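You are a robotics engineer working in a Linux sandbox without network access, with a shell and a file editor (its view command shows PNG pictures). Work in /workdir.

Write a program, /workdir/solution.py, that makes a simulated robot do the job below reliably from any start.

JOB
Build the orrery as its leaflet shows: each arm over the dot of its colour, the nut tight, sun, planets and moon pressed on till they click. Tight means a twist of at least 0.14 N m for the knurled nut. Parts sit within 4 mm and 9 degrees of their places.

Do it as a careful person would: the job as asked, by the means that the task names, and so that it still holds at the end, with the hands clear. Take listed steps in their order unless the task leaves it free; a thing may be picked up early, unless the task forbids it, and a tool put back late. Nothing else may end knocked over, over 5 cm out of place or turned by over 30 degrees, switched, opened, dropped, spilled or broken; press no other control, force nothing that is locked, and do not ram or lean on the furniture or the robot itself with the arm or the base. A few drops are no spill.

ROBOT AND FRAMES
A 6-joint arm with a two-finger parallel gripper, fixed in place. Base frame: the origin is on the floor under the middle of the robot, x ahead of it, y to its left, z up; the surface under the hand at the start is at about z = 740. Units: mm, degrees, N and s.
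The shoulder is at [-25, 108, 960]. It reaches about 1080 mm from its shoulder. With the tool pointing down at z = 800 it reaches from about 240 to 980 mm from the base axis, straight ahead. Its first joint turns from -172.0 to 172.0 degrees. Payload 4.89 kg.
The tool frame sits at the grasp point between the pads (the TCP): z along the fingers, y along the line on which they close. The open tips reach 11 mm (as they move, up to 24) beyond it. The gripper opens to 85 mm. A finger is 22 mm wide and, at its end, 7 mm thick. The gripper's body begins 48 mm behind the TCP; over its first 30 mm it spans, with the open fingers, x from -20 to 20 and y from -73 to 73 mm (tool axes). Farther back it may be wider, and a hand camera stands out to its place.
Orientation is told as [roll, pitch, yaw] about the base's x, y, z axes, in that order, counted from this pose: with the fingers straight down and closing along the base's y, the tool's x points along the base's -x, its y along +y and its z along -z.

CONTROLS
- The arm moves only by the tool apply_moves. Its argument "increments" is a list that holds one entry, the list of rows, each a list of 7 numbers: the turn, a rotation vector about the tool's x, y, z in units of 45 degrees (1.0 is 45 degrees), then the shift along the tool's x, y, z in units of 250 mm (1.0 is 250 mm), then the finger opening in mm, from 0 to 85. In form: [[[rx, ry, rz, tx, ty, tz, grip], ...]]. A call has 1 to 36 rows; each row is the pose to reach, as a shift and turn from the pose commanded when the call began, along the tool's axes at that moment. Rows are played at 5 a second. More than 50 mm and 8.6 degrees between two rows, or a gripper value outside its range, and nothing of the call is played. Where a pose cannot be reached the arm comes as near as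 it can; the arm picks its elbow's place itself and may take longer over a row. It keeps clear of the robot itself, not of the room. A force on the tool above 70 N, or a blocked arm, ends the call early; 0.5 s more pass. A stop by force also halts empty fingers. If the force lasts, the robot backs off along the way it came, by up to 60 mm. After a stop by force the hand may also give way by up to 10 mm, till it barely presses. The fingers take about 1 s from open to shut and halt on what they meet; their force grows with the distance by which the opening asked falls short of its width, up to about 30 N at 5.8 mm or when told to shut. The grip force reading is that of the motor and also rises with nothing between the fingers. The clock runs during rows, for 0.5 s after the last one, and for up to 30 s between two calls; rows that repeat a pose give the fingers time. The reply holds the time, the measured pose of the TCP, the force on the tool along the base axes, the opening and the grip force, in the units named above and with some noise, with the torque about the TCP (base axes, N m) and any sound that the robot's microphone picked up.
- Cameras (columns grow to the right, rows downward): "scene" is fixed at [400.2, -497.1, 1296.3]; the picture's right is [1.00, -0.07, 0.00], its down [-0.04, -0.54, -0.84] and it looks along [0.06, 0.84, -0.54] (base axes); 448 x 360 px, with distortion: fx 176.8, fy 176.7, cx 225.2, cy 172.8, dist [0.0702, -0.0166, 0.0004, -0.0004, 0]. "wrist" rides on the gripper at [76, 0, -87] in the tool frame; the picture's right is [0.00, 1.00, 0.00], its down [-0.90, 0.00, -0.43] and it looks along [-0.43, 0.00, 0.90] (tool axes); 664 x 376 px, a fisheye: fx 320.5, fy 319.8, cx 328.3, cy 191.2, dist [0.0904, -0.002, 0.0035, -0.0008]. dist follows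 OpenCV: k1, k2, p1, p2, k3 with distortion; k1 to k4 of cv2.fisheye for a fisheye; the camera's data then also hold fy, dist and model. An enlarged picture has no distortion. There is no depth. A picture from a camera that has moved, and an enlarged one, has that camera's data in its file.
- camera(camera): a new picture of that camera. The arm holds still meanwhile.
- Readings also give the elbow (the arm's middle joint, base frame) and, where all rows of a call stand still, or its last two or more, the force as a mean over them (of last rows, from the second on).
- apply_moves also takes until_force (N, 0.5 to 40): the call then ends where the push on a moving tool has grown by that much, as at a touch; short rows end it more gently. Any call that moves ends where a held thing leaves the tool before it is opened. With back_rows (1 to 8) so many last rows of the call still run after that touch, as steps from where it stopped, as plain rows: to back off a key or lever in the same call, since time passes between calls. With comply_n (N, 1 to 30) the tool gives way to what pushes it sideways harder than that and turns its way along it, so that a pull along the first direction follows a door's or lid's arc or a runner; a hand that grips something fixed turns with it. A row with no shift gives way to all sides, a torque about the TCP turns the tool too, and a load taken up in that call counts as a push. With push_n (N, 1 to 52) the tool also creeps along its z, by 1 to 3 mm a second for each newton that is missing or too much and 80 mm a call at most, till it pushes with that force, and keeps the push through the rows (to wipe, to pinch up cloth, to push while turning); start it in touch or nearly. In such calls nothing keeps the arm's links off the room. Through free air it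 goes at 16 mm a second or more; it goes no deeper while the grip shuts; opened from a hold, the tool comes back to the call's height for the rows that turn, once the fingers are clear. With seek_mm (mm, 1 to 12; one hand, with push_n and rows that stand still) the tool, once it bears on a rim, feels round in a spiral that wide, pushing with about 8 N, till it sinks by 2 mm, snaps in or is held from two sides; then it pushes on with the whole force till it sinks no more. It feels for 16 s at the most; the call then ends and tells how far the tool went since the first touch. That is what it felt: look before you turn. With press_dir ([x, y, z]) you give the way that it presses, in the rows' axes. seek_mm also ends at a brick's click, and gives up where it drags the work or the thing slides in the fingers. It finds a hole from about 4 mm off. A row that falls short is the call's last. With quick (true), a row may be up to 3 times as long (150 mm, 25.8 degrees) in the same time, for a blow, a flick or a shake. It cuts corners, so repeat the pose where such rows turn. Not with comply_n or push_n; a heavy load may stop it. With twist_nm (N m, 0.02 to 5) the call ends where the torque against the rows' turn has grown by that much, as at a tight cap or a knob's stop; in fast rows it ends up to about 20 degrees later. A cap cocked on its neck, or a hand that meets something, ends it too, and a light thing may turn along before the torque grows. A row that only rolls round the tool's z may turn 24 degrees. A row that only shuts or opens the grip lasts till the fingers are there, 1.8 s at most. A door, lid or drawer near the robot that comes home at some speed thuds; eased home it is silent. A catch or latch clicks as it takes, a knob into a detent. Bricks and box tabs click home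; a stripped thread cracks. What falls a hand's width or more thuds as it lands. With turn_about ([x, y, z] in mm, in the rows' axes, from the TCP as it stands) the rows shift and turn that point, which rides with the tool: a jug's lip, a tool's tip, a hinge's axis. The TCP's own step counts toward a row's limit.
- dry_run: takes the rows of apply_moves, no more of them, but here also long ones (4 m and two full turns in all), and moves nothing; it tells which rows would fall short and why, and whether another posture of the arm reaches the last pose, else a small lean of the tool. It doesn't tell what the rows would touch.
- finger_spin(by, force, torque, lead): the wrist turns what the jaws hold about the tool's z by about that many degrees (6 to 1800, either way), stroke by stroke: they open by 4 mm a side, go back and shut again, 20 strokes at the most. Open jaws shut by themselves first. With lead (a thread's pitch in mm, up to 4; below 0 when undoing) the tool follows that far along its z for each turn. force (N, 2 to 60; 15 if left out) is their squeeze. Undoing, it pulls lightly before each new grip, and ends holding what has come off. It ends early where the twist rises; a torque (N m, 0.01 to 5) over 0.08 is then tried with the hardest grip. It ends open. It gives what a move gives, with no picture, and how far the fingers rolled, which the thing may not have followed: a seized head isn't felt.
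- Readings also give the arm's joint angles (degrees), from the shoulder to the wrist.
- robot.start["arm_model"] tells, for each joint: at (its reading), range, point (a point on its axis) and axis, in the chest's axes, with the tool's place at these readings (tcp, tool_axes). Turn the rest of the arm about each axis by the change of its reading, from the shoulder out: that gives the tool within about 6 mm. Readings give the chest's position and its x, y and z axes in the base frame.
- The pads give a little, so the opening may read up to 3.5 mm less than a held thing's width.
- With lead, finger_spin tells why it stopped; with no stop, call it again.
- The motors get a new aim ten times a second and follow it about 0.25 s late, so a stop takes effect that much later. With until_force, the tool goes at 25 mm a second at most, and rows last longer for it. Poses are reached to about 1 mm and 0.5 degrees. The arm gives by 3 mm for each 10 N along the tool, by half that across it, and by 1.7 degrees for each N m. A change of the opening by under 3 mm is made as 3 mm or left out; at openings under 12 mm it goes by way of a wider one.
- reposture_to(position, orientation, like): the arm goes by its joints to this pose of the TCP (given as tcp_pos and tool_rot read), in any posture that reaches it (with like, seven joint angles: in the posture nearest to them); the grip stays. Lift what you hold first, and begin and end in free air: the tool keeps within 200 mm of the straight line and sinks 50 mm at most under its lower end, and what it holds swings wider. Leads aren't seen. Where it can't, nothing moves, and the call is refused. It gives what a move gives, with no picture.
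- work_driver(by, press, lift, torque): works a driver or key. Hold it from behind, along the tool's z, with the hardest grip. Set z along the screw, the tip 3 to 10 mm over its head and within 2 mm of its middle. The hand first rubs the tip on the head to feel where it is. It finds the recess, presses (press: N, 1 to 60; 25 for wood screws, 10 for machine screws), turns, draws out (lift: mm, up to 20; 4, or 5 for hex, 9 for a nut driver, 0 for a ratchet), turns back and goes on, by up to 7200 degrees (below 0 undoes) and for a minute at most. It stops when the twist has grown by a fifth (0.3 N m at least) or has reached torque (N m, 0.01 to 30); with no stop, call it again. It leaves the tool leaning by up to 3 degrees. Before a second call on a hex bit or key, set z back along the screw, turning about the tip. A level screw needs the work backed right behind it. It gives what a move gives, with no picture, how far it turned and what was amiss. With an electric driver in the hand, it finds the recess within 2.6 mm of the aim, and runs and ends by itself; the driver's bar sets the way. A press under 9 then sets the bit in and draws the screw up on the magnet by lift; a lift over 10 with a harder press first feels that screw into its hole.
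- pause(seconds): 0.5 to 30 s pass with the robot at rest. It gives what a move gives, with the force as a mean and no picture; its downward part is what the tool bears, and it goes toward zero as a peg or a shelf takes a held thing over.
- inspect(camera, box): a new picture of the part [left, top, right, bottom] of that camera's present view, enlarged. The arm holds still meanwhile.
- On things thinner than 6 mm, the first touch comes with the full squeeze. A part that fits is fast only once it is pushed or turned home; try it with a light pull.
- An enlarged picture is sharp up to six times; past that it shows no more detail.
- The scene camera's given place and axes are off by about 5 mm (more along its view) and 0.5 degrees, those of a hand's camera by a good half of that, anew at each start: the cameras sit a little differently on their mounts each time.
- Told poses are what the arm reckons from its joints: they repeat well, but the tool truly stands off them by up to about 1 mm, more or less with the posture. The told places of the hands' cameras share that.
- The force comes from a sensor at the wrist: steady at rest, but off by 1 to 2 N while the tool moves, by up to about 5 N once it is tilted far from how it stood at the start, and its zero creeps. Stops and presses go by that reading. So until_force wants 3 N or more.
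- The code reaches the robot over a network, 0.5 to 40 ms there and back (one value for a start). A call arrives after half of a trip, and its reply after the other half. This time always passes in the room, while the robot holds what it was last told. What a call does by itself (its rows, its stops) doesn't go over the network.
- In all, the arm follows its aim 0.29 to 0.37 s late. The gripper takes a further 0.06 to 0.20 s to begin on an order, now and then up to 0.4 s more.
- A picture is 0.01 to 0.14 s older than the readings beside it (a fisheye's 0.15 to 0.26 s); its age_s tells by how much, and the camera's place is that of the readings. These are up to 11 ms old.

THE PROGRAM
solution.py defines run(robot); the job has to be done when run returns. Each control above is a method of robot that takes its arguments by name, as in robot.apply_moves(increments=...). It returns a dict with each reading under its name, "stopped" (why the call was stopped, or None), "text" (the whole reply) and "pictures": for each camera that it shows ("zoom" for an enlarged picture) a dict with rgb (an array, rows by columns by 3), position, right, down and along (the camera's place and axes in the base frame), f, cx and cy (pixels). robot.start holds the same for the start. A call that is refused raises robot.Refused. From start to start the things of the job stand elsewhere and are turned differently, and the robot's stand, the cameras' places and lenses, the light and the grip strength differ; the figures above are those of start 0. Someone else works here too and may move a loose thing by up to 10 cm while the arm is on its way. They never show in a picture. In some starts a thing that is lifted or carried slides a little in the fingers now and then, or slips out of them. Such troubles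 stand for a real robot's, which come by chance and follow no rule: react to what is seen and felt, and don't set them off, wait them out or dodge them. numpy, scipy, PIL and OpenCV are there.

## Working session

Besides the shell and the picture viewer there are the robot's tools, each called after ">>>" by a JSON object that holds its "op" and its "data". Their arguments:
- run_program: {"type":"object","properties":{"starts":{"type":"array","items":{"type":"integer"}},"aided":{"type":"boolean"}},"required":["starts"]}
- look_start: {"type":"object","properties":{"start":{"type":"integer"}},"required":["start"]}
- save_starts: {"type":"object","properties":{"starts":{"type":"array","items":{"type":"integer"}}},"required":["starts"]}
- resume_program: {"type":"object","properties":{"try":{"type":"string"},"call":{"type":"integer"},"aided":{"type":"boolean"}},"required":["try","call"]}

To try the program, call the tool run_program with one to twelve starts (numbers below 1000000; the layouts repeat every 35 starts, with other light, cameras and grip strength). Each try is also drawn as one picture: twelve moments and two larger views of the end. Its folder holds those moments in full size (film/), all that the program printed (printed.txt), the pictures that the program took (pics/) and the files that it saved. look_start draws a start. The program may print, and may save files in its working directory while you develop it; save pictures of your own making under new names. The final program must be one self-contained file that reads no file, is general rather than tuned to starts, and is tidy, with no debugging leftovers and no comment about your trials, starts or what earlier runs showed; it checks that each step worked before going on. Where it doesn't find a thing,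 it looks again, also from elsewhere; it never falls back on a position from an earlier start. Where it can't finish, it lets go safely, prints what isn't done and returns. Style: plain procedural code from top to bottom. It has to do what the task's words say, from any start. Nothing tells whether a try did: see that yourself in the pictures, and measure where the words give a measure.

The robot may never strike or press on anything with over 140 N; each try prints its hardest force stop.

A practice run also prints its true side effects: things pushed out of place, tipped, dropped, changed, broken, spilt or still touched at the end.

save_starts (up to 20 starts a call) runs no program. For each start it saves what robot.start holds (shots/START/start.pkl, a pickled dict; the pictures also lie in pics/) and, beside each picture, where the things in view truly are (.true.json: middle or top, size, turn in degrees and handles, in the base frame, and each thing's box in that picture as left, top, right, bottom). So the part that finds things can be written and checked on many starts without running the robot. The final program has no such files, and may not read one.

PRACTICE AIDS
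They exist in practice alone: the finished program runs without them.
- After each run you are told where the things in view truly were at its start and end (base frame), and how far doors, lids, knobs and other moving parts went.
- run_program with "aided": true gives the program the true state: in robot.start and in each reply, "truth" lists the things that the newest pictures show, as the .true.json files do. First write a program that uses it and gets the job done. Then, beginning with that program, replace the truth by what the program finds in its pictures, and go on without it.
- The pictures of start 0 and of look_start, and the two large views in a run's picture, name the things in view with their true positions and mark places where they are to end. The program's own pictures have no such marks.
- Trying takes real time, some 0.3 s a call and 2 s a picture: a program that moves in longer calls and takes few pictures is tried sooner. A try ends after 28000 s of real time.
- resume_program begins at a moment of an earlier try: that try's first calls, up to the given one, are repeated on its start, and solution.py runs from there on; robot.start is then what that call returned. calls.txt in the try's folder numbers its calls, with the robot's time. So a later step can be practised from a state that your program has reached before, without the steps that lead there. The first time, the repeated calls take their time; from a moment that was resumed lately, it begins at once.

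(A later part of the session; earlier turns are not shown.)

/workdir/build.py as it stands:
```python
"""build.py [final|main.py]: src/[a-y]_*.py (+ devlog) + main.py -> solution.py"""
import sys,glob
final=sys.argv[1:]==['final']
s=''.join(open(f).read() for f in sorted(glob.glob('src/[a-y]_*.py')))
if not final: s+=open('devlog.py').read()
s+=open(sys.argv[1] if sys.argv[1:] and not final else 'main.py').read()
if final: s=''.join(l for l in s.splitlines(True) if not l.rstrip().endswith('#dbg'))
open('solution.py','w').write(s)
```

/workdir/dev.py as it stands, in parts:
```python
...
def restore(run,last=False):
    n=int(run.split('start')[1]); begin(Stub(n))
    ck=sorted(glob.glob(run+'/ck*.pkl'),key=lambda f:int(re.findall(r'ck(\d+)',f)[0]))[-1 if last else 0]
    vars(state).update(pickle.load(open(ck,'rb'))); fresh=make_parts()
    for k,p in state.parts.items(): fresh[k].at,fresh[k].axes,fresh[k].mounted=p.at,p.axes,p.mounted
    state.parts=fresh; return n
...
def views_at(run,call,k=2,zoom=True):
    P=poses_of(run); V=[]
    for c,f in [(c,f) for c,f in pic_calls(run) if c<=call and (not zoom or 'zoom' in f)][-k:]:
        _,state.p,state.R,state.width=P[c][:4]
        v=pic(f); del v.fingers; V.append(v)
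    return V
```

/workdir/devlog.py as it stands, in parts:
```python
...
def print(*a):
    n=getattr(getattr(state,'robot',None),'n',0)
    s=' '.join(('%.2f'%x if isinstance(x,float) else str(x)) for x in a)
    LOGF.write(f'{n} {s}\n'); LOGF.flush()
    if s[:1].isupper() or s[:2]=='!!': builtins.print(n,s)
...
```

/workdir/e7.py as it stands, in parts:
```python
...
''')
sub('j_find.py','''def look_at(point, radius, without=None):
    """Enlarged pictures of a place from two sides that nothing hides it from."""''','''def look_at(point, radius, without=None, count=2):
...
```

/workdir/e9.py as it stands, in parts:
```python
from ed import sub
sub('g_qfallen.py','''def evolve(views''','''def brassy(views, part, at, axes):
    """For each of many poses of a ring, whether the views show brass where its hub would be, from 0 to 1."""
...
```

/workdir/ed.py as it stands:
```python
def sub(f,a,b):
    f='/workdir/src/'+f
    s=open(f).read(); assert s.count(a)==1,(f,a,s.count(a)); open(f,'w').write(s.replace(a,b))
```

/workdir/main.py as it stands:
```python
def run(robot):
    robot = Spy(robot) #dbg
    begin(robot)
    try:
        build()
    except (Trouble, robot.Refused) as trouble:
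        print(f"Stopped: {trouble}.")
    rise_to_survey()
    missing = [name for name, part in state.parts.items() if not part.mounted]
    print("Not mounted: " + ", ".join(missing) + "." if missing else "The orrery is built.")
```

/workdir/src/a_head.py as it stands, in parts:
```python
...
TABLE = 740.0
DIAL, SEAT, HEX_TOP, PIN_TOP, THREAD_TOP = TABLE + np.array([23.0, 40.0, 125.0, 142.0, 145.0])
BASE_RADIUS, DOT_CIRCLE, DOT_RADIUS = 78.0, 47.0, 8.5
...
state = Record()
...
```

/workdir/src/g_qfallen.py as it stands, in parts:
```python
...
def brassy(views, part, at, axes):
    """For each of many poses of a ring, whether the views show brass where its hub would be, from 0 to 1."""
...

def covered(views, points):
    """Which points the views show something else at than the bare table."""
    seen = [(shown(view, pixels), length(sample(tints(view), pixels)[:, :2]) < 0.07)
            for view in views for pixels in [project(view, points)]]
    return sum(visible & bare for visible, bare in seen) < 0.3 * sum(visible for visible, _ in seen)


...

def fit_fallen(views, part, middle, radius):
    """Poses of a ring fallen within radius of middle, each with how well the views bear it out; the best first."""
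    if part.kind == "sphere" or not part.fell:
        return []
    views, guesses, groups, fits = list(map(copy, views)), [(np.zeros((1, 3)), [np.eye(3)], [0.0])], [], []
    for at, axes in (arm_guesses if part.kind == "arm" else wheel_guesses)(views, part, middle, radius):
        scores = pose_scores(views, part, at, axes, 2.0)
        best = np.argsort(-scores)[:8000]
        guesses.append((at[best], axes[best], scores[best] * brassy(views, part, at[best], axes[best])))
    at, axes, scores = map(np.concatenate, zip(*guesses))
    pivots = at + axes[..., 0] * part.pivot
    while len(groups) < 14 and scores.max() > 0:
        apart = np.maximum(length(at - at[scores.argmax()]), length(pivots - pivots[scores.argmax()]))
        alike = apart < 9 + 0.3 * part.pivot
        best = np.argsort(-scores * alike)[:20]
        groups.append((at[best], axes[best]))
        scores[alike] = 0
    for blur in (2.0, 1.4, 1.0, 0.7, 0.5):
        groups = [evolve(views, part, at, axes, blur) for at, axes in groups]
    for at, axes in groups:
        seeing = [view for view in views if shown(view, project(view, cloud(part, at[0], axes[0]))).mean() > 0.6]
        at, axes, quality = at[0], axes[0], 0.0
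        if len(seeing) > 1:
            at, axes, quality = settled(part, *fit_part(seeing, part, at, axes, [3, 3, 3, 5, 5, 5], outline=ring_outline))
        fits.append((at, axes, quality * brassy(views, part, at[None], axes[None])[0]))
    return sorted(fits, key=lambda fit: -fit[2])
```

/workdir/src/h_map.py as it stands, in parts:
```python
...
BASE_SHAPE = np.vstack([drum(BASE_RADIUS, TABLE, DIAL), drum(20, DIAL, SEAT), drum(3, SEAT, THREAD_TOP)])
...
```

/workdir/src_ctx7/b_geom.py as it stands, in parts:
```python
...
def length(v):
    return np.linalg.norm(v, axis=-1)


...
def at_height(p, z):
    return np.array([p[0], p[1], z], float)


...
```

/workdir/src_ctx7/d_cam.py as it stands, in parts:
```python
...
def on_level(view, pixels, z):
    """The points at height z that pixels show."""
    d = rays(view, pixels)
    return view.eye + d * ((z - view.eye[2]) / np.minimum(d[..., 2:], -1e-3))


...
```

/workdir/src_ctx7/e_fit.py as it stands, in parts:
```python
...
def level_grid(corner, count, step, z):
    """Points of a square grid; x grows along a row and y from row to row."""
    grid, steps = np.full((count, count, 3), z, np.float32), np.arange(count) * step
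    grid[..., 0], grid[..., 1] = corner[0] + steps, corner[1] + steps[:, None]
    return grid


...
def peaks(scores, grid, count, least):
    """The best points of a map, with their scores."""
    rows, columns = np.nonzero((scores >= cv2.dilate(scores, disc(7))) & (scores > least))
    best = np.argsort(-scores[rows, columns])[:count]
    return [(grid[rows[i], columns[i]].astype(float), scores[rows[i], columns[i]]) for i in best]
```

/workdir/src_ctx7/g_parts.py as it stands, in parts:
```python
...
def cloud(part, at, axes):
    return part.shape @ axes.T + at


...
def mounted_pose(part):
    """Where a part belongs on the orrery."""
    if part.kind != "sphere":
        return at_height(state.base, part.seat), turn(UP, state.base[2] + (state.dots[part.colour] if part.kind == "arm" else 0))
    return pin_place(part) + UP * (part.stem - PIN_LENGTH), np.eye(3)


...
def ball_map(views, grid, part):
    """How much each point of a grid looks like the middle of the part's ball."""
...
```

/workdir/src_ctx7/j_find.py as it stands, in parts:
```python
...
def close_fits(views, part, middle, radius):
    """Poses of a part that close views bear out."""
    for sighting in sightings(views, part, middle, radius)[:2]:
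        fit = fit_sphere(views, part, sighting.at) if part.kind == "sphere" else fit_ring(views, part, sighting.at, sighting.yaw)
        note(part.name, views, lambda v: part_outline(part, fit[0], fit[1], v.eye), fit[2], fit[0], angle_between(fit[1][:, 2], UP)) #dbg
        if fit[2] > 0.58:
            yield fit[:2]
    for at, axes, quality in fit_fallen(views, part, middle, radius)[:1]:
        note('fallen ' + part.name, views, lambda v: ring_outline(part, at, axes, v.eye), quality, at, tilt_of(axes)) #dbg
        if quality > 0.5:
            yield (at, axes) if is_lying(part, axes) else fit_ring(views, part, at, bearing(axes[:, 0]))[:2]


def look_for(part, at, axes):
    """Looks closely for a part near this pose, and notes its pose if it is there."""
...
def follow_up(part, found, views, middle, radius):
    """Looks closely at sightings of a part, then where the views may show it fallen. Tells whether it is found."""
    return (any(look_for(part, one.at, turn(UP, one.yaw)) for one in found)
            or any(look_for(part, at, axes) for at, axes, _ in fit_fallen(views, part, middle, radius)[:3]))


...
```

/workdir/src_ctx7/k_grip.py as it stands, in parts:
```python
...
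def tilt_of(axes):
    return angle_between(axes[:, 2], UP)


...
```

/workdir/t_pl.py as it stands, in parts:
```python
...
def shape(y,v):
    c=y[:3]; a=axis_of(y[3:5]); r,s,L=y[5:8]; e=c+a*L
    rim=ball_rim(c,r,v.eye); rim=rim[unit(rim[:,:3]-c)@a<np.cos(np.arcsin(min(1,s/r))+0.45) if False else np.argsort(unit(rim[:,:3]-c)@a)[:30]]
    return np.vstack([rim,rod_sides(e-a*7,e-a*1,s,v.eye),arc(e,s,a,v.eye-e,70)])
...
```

View /tmp/m.png

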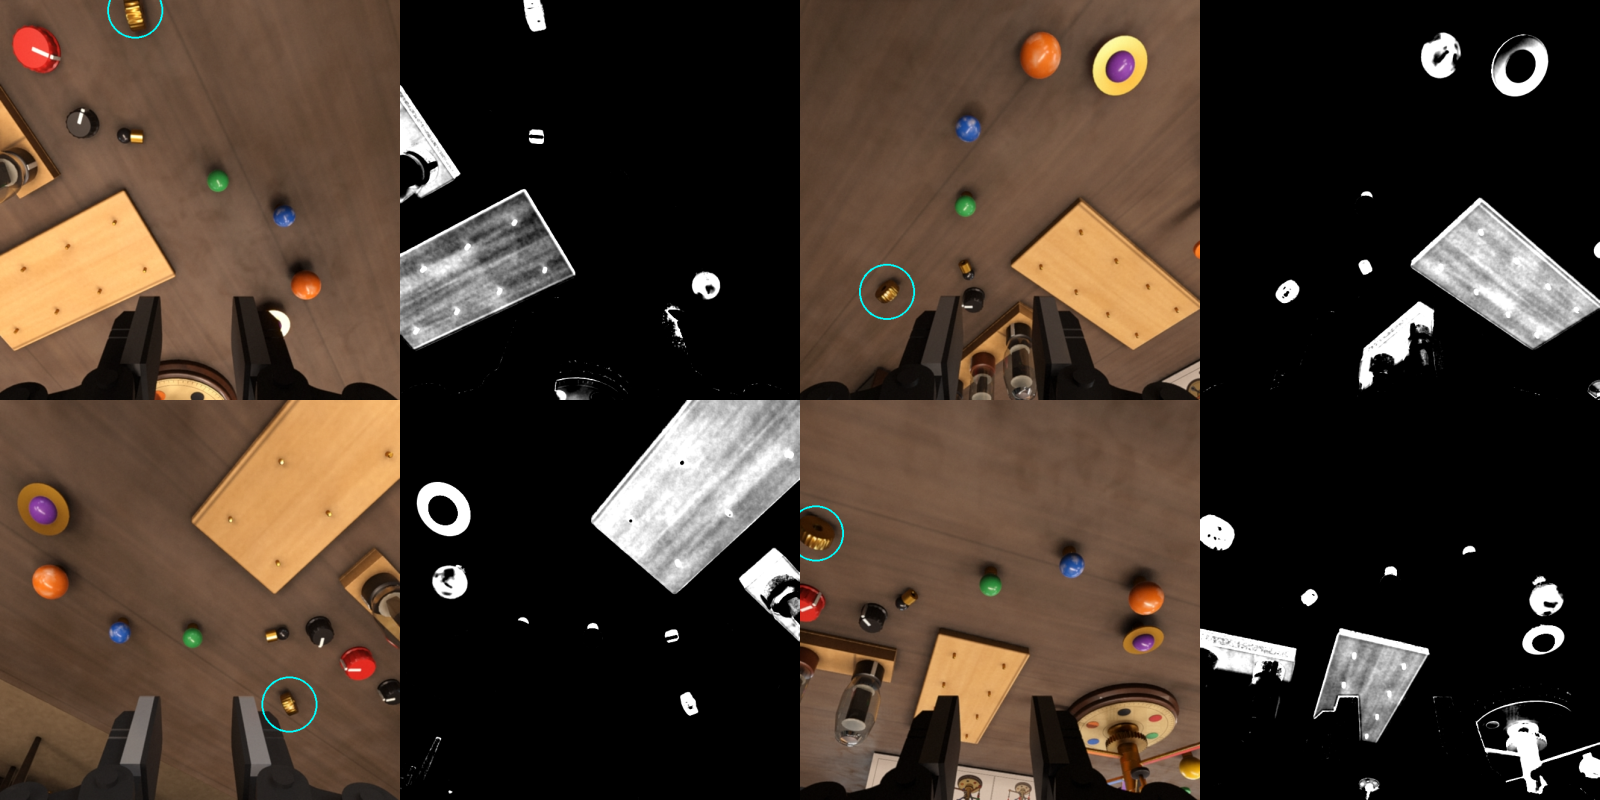

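```bash
cd /workdir && python - <<'EOF'
import glob,re,numpy as np
Q={}
for f in sorted(glob.glob('runs/02[5678]_start*/log.txt')):
    L=open(f).read().splitlines()
    for i,l in enumerate(L):
        m=re.match(r'(\d+) see ([a-z ]+) ([\d.]+) \[(.*?)\] ([\d.]+)$',l)
        if m and 'fallen' not in m[2] and m[2] not in('held','pin','dial') and float(m[3])>0.45:
            k='arm' if 'arm' in m[2] else m[2] if m[2] in('gear','nut') else 'sphere'
            Q.setdefault(k,[]).append(float(m[3]))
            if float(m[3])<(0.72 if k!='sphere' else 0.62): print(f[5:-8],l)
for k,v in Q.items(): print(k,len(v),np.percentile(v,[0,1,5,25,50]))
EOF
cat > e10.py <<'EOF'
from ed import sub
sub('g_qfallen.py','''def covered(views''','''def brass_spots(views, part, middle, radius):
    """Places where the views show a patch of brass as large as the gear or nut, and no other part is; the likeliest first."""
    if part.kind not in ("gear", "nut") or not part.fell:
        return []
    grid = level_grid(middle[:2] - radius, int(radius), 2.0, TABLE + 11)
    found = peaks(ball_map(views, grid, Record(colour="brass", radius=0.4 * part.width)), grid, 25, 0.2)
    known = np.vstack([BASE_SHAPE + at_height(state.base, 0)] + [
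        cloud(other, other.at, other.axes) for other in state.parts.values() if other is not part and other.at is not None])
    return [at for at, _ in found if length(known[:, :2] - at[:2]).min() > 5][:5]


def covered(views''')
sub('g_qfallen.py','''def fit_fallen(views''','''def has_room(part, at, axes):
    """Whether a part in this pose stays out of the table and the base."""
    points = cloud(part, at, axes)
    out = length(points[:, :2] - state.base[:2])
    return (np.select([out < 18, out < BASE_RADIUS - 10], [SEAT, DIAL], TABLE) - points[:, 2]).max() < 4.5


def fit_fallen(views''')
sub('g_qfallen.py','''quality * brassy(views, part, at[None], axes[None])[0]))''','''quality * brassy(views, part, at[None], axes[None])[0] * has_room(part, at, axes)))''')
sub('j_find.py','''            or any(look_for(part, at, axes) for at, axes, _ in''','''            or any(look_for(part, at, np.eye(3)) for at in brass_spots(views, part, middle, radius + 70))
            or any(look_for(part, at, axes) for at, axes, _ in''')
EOF
python e10.py; cat > t_blob.py <<'EOF'
from dev import *
run='runs/028_start24'; restore(run,True) if len(glob.glob(run+'/ck*'))>1 else restore(run)
part=state.parts['nut']; part.fell=True; part.at=None
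for k,p in state.parts.items():
    if p.kind in('gear','arm'): p.mounted=True; p.at,p.axes=mounted_pose(p)
for k,a in {'purple':(661,38,755),'orange':(648,-21,764),'red':(541,240,758),'blue':(697,-82,760),'green':(768,-95,759)}.items(): state.parts[k+' planet'].at=np.array(a,float); state.parts[k+' planet'].axes=np.eye(3)
V=views_at(run,474,4); print(np.array(brass_spots(V,part,np.array([777,-64,750.]),240)))
for n in (482,508,525,547,551,558):
    V=views_at(run,n,2); mid=on_level(V[0],np.array(V[0].rgb.shape[1::-1])/2,TABLE+20)
    print(n,[(at.round().tolist(),round(tilt_of(axes)),round(float(q),2)) for at,axes,q in fit_fallen(V,part,mid,50)[:2]])
for run in sorted(glob.glob('runs/02[78]_start*')):
    n=restore(run); call=int(re.findall(r'ck(\d+)',sorted(glob.glob(run+'/ck*.pkl'),key=lambda f:int(re.findall(r'ck(\d+)',f)[0]))[0])[0])
    V=views_at(run,call,10); out=[]
    for name in ('nut','gear'):
        part=state.parts[name]; part.fell=True; S=brass_spots(V,part,state.base,650)
        out.append((name,len(S),[i for i,s in enumerate(S) if length((s-part.at)[:2])<12]))
    print(run,out,flush=True)
EOF
python t_blob.py
```

```text
025_start11 500 see blue arm 0.63 [ 874.1 -172.4  740. ] 0.00
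025_start22 283 see green arm 0.67 [235.3 643.8 739.6] 0.00
025_start22 432 see blue arm 0.66 [125.5 709.4 738.7] 0.00
025_start28 315 see nut 0.70 [773.1  -6.  738.7] 0.00
025_start3 259 see moon 0.49 [835.4 210.9 744.5] 160.96
025_start30 380 see purple arm 0.69 [463.9 459.6 739.7] 0.00
025_start30 458 see blue arm 0.68 [532.3 706.4 739.4] 0.00
025_start34 613 see black planet 0.48 [703.9 158.6 857.3] 162.33
025_start34 900 see red planet 0.46 [673.1 153.4 780.2] 58.53
025_start34 954 see red planet 0.54 [ 915.  -192.3  791.1] 128.69
025_start7 350 see nut 0.68 [286.9 502.1 739.4] 0.00
025_start7 526 see purple arm 0.71 [339.2 324.3 739.3] 0.00
026_start10 325 see purple arm 0.67 [612.1 490.4 738.8] 0.00
026_start15 169 see black planet 0.60 [1017.   -39.4  745.5] 84.84
026_start16 227 see orange arm 0.53 [433.2 586.4 738.6] 0.00
026_start16 309 see blue arm 0.67 [408.8 469.  738.9] 0.00
027_start1 261 see black planet 0.53 [1068.6  -56.1  788.3] 69.89
027_start1 266 see black planet 0.54 [1109.9  -45.5  748.5] 126.25
027_start13 363 see orange arm 0.50 [465.5 423.7 740.9] 0.00
027_start13 439 see blue arm 0.67 [524.1 356.9 739.5] 0.00
027_start30 288 see orange arm 0.67 [433.5 533.7 739.6] 0.00
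027_start30 305 see blue arm 0.62 [626.8 719.9 739. ] 0.00
027_start30 339 see purple arm 0.71 [471.5 466.1 739.1] 0.00
027_start30 352 see purple arm 0.55 [461.6 457.  738.8] 0.00
027_start7 413 see purple arm 0.71 [371.  383.7 739.5] 0.00
028_start0 63 see sun 0.61 [739.3  81.4 756.2] 71.06
028_start0 428 see nut 0.64 [667.6 512.  739.6] 0.00
028_start0 499 see orange arm 0.63 [439.3 283.3 739.3] 0.00
028_start0 588 see black arm 0.66 [623.1 221.3 739.5] 0.00
028_start0 601 see black arm 0.69 [679.7 260.2 739.2] 0.00
028_start22 79 see purple planet 0.57 [635.8 445.9 760.3] 0.00
028_start22 79 see purple planet 0.61 [635.9 445.3 760.2] 0.00
028_start22 243 see sun 0.56 [379.5 390.2 755.8] 105.37
028_start22 324 see orange arm 0.70 [186.5 667.  738.9] 0.00
028_start22 384 see orange arm 0.70 [186.9 667.2 739.6] 0.00
028_start24 263 see red arm 0.71 [456.6 391.7 738.9] 0.00
028_start24 482 see nut 0.56 [732.2 220.1 763.1] 0.00
sphere 974 [0.46   0.61   0.7    0.8425 0.92  ]
arm 300 [0.5    0.6193 0.69   0.82   0.87  ]
nut 75 [0.56   0.6192 0.714  0.975  0.99  ]
gear 37 [0.73   0.7336 0.78   0.99   0.99  ]
[[ 871. -198.  751.]
 [ 849. -108.  751.]
 [ 989. -122.  751.]
 [ 941.  -34.  751.]
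 [ 997.  -80.  751.]]
482 [([719.0, 196.0, 745.0], 14, 0.0), ([714.0, 194.0, 769.0], 90, 0.0)]
508 [([736.0, 213.0, 763.0], 10, 0.0), ([729.0, 219.0, 758.0], 27, 0.0)]
525 [([742.0, 182.0, 777.0], 91, 0.35), ([751.0, 197.0, 779.0], 90, 0.32)]
547 [([702.0, 185.0, 755.0], 91, 0.0), ([708.0, 213.0, 757.0], 24, 0.0)]
551 [([701.0, 190.0, 783.0], 90, 0.0), ([710.0, 185.0, 766.0], 87, 0.0)]
558 [([707.0, 184.0, 779.0], 95, 0.0), ([709.0, 182.0, 776.0], 96, 0.0)]
runs/027_start1 [('nut', 5, [1]), ('gear', 5, [0])]
runs/027_start11 [('nut', 5, [0]), ('gear', 5, [])]
runs/027_start13 [('nut', 5, [0]), ('gear', 5, [0])]
runs/027_start17 [('nut', 5, [0]), ('gear', 5, [0])]
runs/027_start3 [('nut', 5, []), ('gear', 5, [0])]
runs/027_start30 [('nut', 5, [0]), ('gear', 5, [0])]
runs/027_start5 [('nut', 5, [0]), ('gear', 5, [0])]
runs/027_start7 [('nut', 5, [0]), ('gear', 5, [0])]
runs/028_start0 [('nut', 5, [0]), ('gear', 5, [0])]
runs/028_start1 [('nut', 5, [1]), ('gear', 5, [0])]Traceback (most recent call last):
  File "/workdir/t_blob.py", line 16, in <module>
    out.append((name,len(S),[i for i,s in enumerate(S) if length((s-part.at)[:2])<12]))
                                                                  ~^~~~~~~~
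TypeError: unsupported operand type(s) for -: 'float' and 'NoneType'
```

```bash
cd /workdir && python - <<'EOF'
from ed import sub
sub('j_find.py','if fit[2] > 0.58:','if fit[2] > 0.58 and has_room(part, *fit[:2]):')
EOF
awk '$1>=66 && $1<=84' runs/028_start22/log.txt | cut -c1-170; sed -n '70,78p' runs/028_start22/calls.txt; echo; awk '$1>=606 && $1<=645' runs/028_start0/log.txt | cut -c1-170; echo;  awk '$1>=401 && $1<=440' runs/028_start6/log.txt | cut -c1-170; echo; awk '$1>=152 && $1<=180 || $1>=315 && $1<=400' runs/028_start0/log.txt | cut -c1-170; grep -h "short" runs/02[678]*/log.txt | cut -c1-60 | tr '\n' ';'
```

```text
68 touch [ 0.2 -0.4 -1.2]
73 see sun 0.70 [367.7 366.4 756.3] 104.15
73 ready? sun lying 0.8 1000.0
73 take sun cost 0.8 lean 59 47.00 [362.4 354.6 764.1]
75 !! out of reach [362.3, 354.7, 791.3]
75 short [-0.1  0.1 27.2]
75 Sun: the hand met something on its way down.
79 see purple planet 0.57 [635.8 445.9 760.3] 0.00
79 see purple planet 0.61 [635.9 445.3 760.2] 0.00
79 ready? purple planet  0.4 1000.0
83 see orange planet 0.96 [640.1 571.6 753.5] 76.60
83 ready? orange planet lying 1000.0 4.3
83 take orange planet cost 4.3 lean 15 41.00 [637.8 569.5 769. ]
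70 125.7 s apply_moves
71 125.7 s inspect
72 129.2 s apply_moves
73 129.3 s inspect
74 137.8 s apply_moves
75 141.6 s apply_moves
76 147.5 s apply_moves
77 147.5 s inspect
78 152.9 s apply_moves

606 !! stopped in row 6: the held thing left the tool; the commanded pose is now the measured one [671.7, 260.8, 912.3] 0.00
606 !! heard thud
606 Black arm: the black arm is no longer in the fingers.
614 see fallen black arm 0.54 [585.7 256.6 753. ] 90.00
614 ready? black arm lying 3.7 1000.0
614 take black arm cost 3.7 lean 45 23.00 [623.9 207.4 766.9]
617 width 12.10 12.00
618 set down black arm cost 0.3 [571.8 189.1 740. ]
622 touch [ 0.5  0.  12.5]
622 Black arm: something stands where the part was to be set down.
622 set down black arm cost 0.1 [571.8 321.1 753. ]
626 touch [-0.   0.4 -3.4]
633 see fallen black arm 0.60 [570.8 319.5 753. ] 90.00
633 ready? black arm lying 3.3 1000.0
633 take black arm cost 3.3 lean 45 23.00 [552.2 378.9 766.9]
636 width 12.10 12.00
637 set down black arm cost 0.2 [571.8 321.1 740. ]
641 touch [ 0.4 -0.5 -0.9]

401 Green arm: injected drop at [703.8 306.  932.9]: [([687.0, 389.0, 762.0], 0)].
407 see fallen green arm 0.60 [712.8 410.2 740. ] 0.00
407 ready? green arm  23.5 16.7
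407 take green arm cost 16.7 lean 35 37.00 [708.1 416.8 771.2]
410 width 26.00 26.00
411 set down green arm cost 0.6 [634.5 472.9 740. ]
415 touch [-0.3 -0.3  8.8]
415 Green arm: something stands where the part was to be set down.
415 set down green arm cost 0.0 [586.5 436.9 740. ]
419 touch [ 0.2 -0.1  5.8]
426 see fallen green arm 0.70 [579.3 446.6 753. ] 90.00
426 ready? green arm lying 10.5 1000.0
426 take green arm cost 10.5 lean 0 15.00 [558.8 427.5 768.4]
430 width 4.00 4.00
431 set down green arm cost 4.1 [514.5 388.9 754. ]
435 touch [ 0.1  0.2 -0.2]

155 see moon 0.89 [915.8 169.5 744.7] 89.63
155 ready? moon lying 2.0 1000.0
155 take moon cost 2.0 lean 52 23.00 [914.5 157.6 765.1]
158 width 12.10 12.00
159 set down moon cost 0.6 [751.8  21.1 755.6]
162 held fits [100.  100.   95.3  97.4]
162 see held 1.00 [-0.1  0.1  0. ] [ 0.1  1.3 -0.2]
164 Moon: the moon is no longer in the fingers.
172 see green planet 1.00 [803.2  43.9 749. ] 77.16
172 ready? green planet lying 1.5 1000.0
172 take green planet cost 1.5 lean 39 31.00 [804.6  51.4 767.1]
175 width 19.90 20.00
176 set down green planet cost 0.4 [811.8  81.1 759.6]
179 held fits [98.3 98.3 98.3 98.3]
179 see held 0.98 [-0.2 -0.1 -0.3] [ 0.2 -0.2 -0.3]
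316 touch [-0.1  0.  -1.3]
321 see moon 0.72 [787.1 -74.7 745.2] 83.84
321 ready? moon lying 1.2 1000.0
321 take moon cost 1.2 lean 46 23.00 [783.6 -83.9 766.3]
324 width 0.00 12.00
325 Moon: the fingers did not close on the moon.
329 see moon 0.83 [792.  -65.3 744.8] 88.03
329 ready? moon lying 6.9 1.4
329 take moon cost 1.4 lean 0 23.00 [790.2 -71.1 765.8]
332 width 12.10 12.00
333 set down moon cost 0.4 [751.8 -98.9 746.5]
337 touch [-0.3  0.3 -1.6]
342 see moon 0.90 [751.2 -98.7 745.3] 86.32
342 ready? moon lying 1.2 1000.0
342 take moon cost 1.2 lean 48 23.00 [ 747.9 -109.   765.8]
345 width 12.10 12.00
346 set down moon cost 0.7 [763.8  21.1 755.6]
347 !! stopped in row 28: the held thing left the tool; the commanded pose is now the measured one [751.4, 5.3, 873.0] 0.00
347 !! heard thud
347 Moon: the moon is no longer in the fingers.
353 see moon 0.26 [702.9  14.4 755.2] 43.40
353 see moon not there [751.4   5.3 740. ]
365 see moon 0.78 [861.3 114.9 746.3] 84.99
365 ready? moon lying 15.6 0.0
365 take moon cost 0.0 lean 0 23.00 [861.3 114.9 766. ]
368 width 12.10 12.00
369 set down moon cost 0.3 [571.8 249.1 747.3]
373 touch [-0.  -0.1 -1.1]
378 see moon 0.79 [570.9 248.2 745.7] 88.46
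378 ready? moon lying 0.9 1000.0
378 take moon cost 0.9 lean 50 23.00 [576.8 258.1 765.4]
381 width 11.70 12.00
382 set down moon cost 0.2 [571.8 249.1 755.6]
385 held fits [62.7 62.7 59.6 64.6]
385 see held 0.85 [-1.1 -1.3  0.8] [-0.2  1.8  0.2]
387 touch [-0.2  0.6  0.1]
392 see moon 0.89 [571.8 250.3 754.8] 0.00
392 ready? moon  0.7 1000.0
397 see green arm 0.89 [891.  321.4 739.9] 0.00
397 ready? green arm  83.5 2.2
397 take green arm cost 2.2 lean 12 37.00 [887.4 317.9 769.2]
400 width 26.10 26.00
221 short [ 0.6 -0.6  8.4];606 short [-0.2 -0.2  9.3];474 short [-0.1  0.2  3.7];108 short [-1.3 -0.8  0.9];278 short [-0.4 -0.2  9.2];175 short [ 0.5 -0.6  5.8];484 short [-0.6 -0.1 30.1];502 short [-0.1 -0.2 47.7];520 short [-0.5 -0.  43.2];544 short [ 0.  -0.6 47.1];513 short [ 0.5 -1.3 79.1];388 short [-0.3 -0.6  1.5];75 short [-0.1  0.1 27.2];484 short [ 0.1 -0.  12.8];554 short [  0.4   0.  108.2];560 short [ 0.1 -0.4 94.4];256 short [ 1.6 -0.   0.7];427 short [-0.2  0.1  1.7];
```

```bash
cd /workdir && python build.py final && cat > lint.py <<'EOF'
import ast,re,collections
s=open('solution.py').read(); t=ast.parse(s)
names=collections.Counter(n.id for n in ast.walk(t) if isinstance(n,ast.Name) and isinstance(n.ctx,ast.Load))
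top=[n.name for n in t.body if isinstance(n,(ast.FunctionDef,ast.ClassDef))]
for n in t.body:
    if isinstance(n,ast.Assign): top+=[x.id for tt in n.targets for x in ast.walk(tt) if isinstance(x,ast.Name)]
    if isinstance(n,(ast.Import,ast.ImportFrom)): top+=[(a.asname or a.name) for a in n.names]
print('unused top',[n for n in top if not names[n]], 'dups',[n for n,c in collections.Counter(top).items() if c>1])
import builtins
for f in t.body:
    if isinstance(f,ast.FunctionDef):
        st={x.id for x in ast.walk(f) if isinstance(x,ast.Name) and isinstance(x.ctx,ast.Store)}|{a.arg for x in ast.walk(f) if isinstance(x,ast.arguments) for a in x.args+x.kwonlyargs+[y for y in (x.vararg,x.kwarg) if y]}|{x.name for x in ast.walk(f) if isinstance(x,(ast.FunctionDef,ast.ExceptHandler)) and x is not f}
        ld={x.id for x in ast.walk(f) if isinstance(x,ast.Name) and isinstance(x.ctx,ast.Load)}
        u=[x for x in st-ld if x not in('_',None)]; und=[x for x in ld-st-set(top) if not hasattr(builtins,x)]; sh=[x for x in st if x in top]
        if u or und or sh: print(f.name,'unused',u,'undefined',und,'shadows',sh)
at=collections.Counter(n.attr for n in ast.walk(t) if isinstance(n,ast.Attribute) and isinstance(n.ctx,ast.Load))
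print('attrs never read',{n.attr for n in ast.walk(t) if isinstance(n,ast.Attribute) and isinstance(n.ctx,ast.Store) and not at[n.attr]}|{k.arg for n in ast.walk(t) if isinstance(n,ast.Call) and getattr(n.func,'id','')=='Record' for k in n.keywords if not at[k.arg]})
L=s.splitlines(); print(len(L),'lines; >120:',sum(len(l)>120 for l in L),'>130:',sum(len(l)>130 for l in L))
for i,l in enumerate(L,1):
    if len(l)>120: print(i,len(l),l)
    if re.search(r'dbg|open\(|pickle|truth|print\(',l): print('   ?',i,l.strip())
EOF
python lint.py
```

```text
unused top ['run'] dups []
find_edges unused [] undefined [] shadows ['peaks', 'before']
dial_outline unused ['view'] undefined [] shadows []
bar_outline unused ['part'] undefined [] shadows []
cells_behind unused [] undefined [] shadows ['covered']
survey_pose unused [] undefined [] shadows ['spin']
set_down unused ['at'] undefined [] shadows []
attrs never read {'ahead', 'blur', 'force'}
2124 lines; >120: 43 >130: 7
326 121     return np.hstack([centre + radius * (np.cos(a) * u + np.sin(a) * v), np.cos(a) * v - np.sin(a) * u, np.ones_like(a)])
405 126     offset = steps[best] + (steps[1] - steps[0]) * np.clip(0.5 * (after - before) / (2 * peak - before - after + 1e-6), -1, 1)
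443 125     return max((fit_outline(views, outline_of, start, (1.5, 0.9, 0.5, 0.35)) for start, _ in starts), key=lambda fit: fit[1])
589 121     """The six dots of a dial at place = (x, y, yaw). A fourth number tells how much higher than it is the dial seems."""
636 124         return np.concatenate([((project(view, outline) - edges.pixels) * edges.normals).sum(1) * edges.scale * edges.weight
667 124         shape += [drum(foot, 0, BAR_HEIGHT, x), drum(POST_RADIUS, 0, height, x), drum(COLLAR_RADIUS, collar - 3, collar, x)]
682 123     rings = [Record(name="gear", kind="gear", width=54.0, height=10.0, shape=np.vstack([drum(27, 0, 6), drum(13, 0, 10)])),
705 129         return at_height(state.base, part.seat), turn(UP, state.base[2] + (state.dots[part.colour] if part.kind == "arm" else 0))
744 122     behind = (length(np.cross(sight, at - eye)) < part.radius + 0.4) & (length(outline[48:, :3] - eye) > length(at - eye))
792 121     lying = np.array([turn(UP, yaw) @ turn([0, 1, 0], tilt) for tilt in (45, 58, 68, 77, 86, 97, 109, 128, 148, 162, 175)
809 127         yaw = max(np.arange(0.0, 60.0, 3.0), key=lambda a: sum(edge_score(view, outline_of([*at, a], view)) for view in views))
900 134                (((eye - end) * facing).sum(-1, keepdims=True) > 0) | (np.sin(a) > 0)) for end, facing in ((low, -axis), (high, axis))]
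901 131     pieces += [(low + (high - low) * np.linspace(0.15, 0.85, along)[:, None] + radius * edge, axis, 1.0) for edge in (side, -side)]
917 121             drums += [(x, 6, part.collar - 3, POST_RADIUS, 0, 5), (x, part.collar - 3, part.collar, COLLAR_RADIUS, 2, 0)]
933 124         view.field = np.array([cv2.GaussianBlur(cv2.dilate(np.uint8(one), disc(size)), (0, 0), size / 2) for one in fields])
984 134     taken = [dot_place(part.colour)] + [other.at for other in state.parts.values() if other.kind == "sphere" and other.at is not None]
985 123     for at, _ in sorted(found, key=lambda peak: -peak[1] * (0.3 if length(np.array(taken) - peak[0]).min() < 14 else 1.0)):
992 126     """Places where the views show a patch of brass as large as the gear or nut, and no other part is; the likeliest first."""
998 124         cloud(other, other.at, other.axes) for other in state.parts.values() if other is not part and other.at is not None])
1028 122     axes = Rotation.from_euler("xyz", np.mgrid[-180:180:20, -40:41:8, 0:360:4].reshape(3, -1).T, degrees=True).as_matrix()
1041 132             centres = places + UP * (level + part.width / 2 * np.sin(np.radians(tilt)) + part.height / 2 * np.cos(np.radians(tilt)))
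1090 122             at, axes, quality = settled(part, *fit_part(seeing, part, at, axes, [3, 3, 3, 5, 5, 5], outline=ring_outline))
1121 121     """Maps the bare table, and how high things may stand: as high as few views see past them to the table or a board."""
1172 133     low = np.max([cv2.dilate(coarse, disc(out / CELL / 4)) + up for out, up in ((24, 62), (40, 50), (48, 40), (56, 25), (64, 5))], 0)
1192 128     half = [box_points(low, high, 4.0 if i < 2 else 7.0) for width in widths for i, (low, high) in enumerate(hand_boxes(width))]
1217 123     """Places of bare table with room for a part, well within reach and clear of the finished orrery, the nearest first."""
1263 121     z = np.array([p[2] + (heights[cells(points)] - points[:, 2]).max() for p, R in poses for points in [p + body @ R.T]])
1283 121         way = way_over(heights, body, *state.aim, at_height(state.arm.origin + heading(pan) * 620, 960), tool_frame(pan))
1332 129     for yaw, lean, distance, raised in ((0, -5, 400, 0), (-110, 0, 290, 0), (0, -5, 290, 0), (110, 0, 290, 0), (60, 0, 300, 20)):
1415 121             state.survey.append(as_view(state.robot.inspect(camera="wrist", box=[158, 0, 498, 340])["pictures"]["zoom"]))
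1441 134                     cost = 3 * crowding(maps, p, R, hand_shape(round(state.grip))) + min(hidden, 6) + 0.03 * abs(lean) + farther / 100
1456 129         fit = fit_sphere(views, part, sighting.at) if part.kind == "sphere" else fit_ring(views, part, sighting.at, sighting.yaw)
1561 121     grasp.p = grasp.p + grasp.R @ [0, (low + high) / 2, tip_reach(grasp.width) - tip_reach(min(high - low, grasp.width))]
1591 127         return [ring_grasp(part, at, bearing(axes[:, 0]) + side, lean) for side in (90, -90) for lean in (0, 12, -12, 24, -24)]
1615 121             for lean, inset in ((0, 11), (0, 5), (0, 17), (15, 11), (-15, 11), (30, 11), (-30, 11), (45, 11), (-42, 11))]
1635 125         drums += [(x, z, z + 6, 2 * POST_RADIUS) for x in part.posts for z in np.linspace(13, part.collar - 16, 3) if z > 12]
1638 121             yield from ((core, width, sign * axes[:, i]) for i, width in ((1, 8.0), (2, BAR_HEIGHT)) for sign in (1, -1))
1664 121                 if not np.all((local[:, None] > boxes[:, 0] - [1, 0, 0]) & (local[:, None] < boxes[:, 1] + 1), -1).any():
1698 130             grasp.cost += 5 * sum(length(p - grasp.p) < 15 and angle_between(R[:, 0], grasp.R[:, 0]) < 25 for p, R in part.failed)
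1699 126             costs = {spare: crowding(maps, grasp.p, grasp.R, hand_shape(round(grasp.width), round(grasp.width + spare))) + fee
1793 122         if reachable(p, R, 15) and reachable(at_height(p, TABLE + 215), R, 6) and (part.kind == "arm" or abs(roll) < 120):
1802 135     return best_grasp(part, grasps, maps, lambda grasp: plan_mounting(part, (grasp.R.T @ (at - grasp.p), grasp.R.T @ axes), maps).cost)
1828 128                      lambda at, axes: 0.0 if part.kind == "sphere" and not lying else cost_of(next_grasp(part, at, axes, maps)))
   ? 2074 print(f"Setting down: {trouble}.")
   ? 2089 print(f"{part.name.capitalize()}: {trouble}.")
   ? 2121 print(f"Stopped: {trouble}.")
   ? 2124 print("Not mounted: " + ", ".join(missing) + "." if missing else "The orrery is built.")
```

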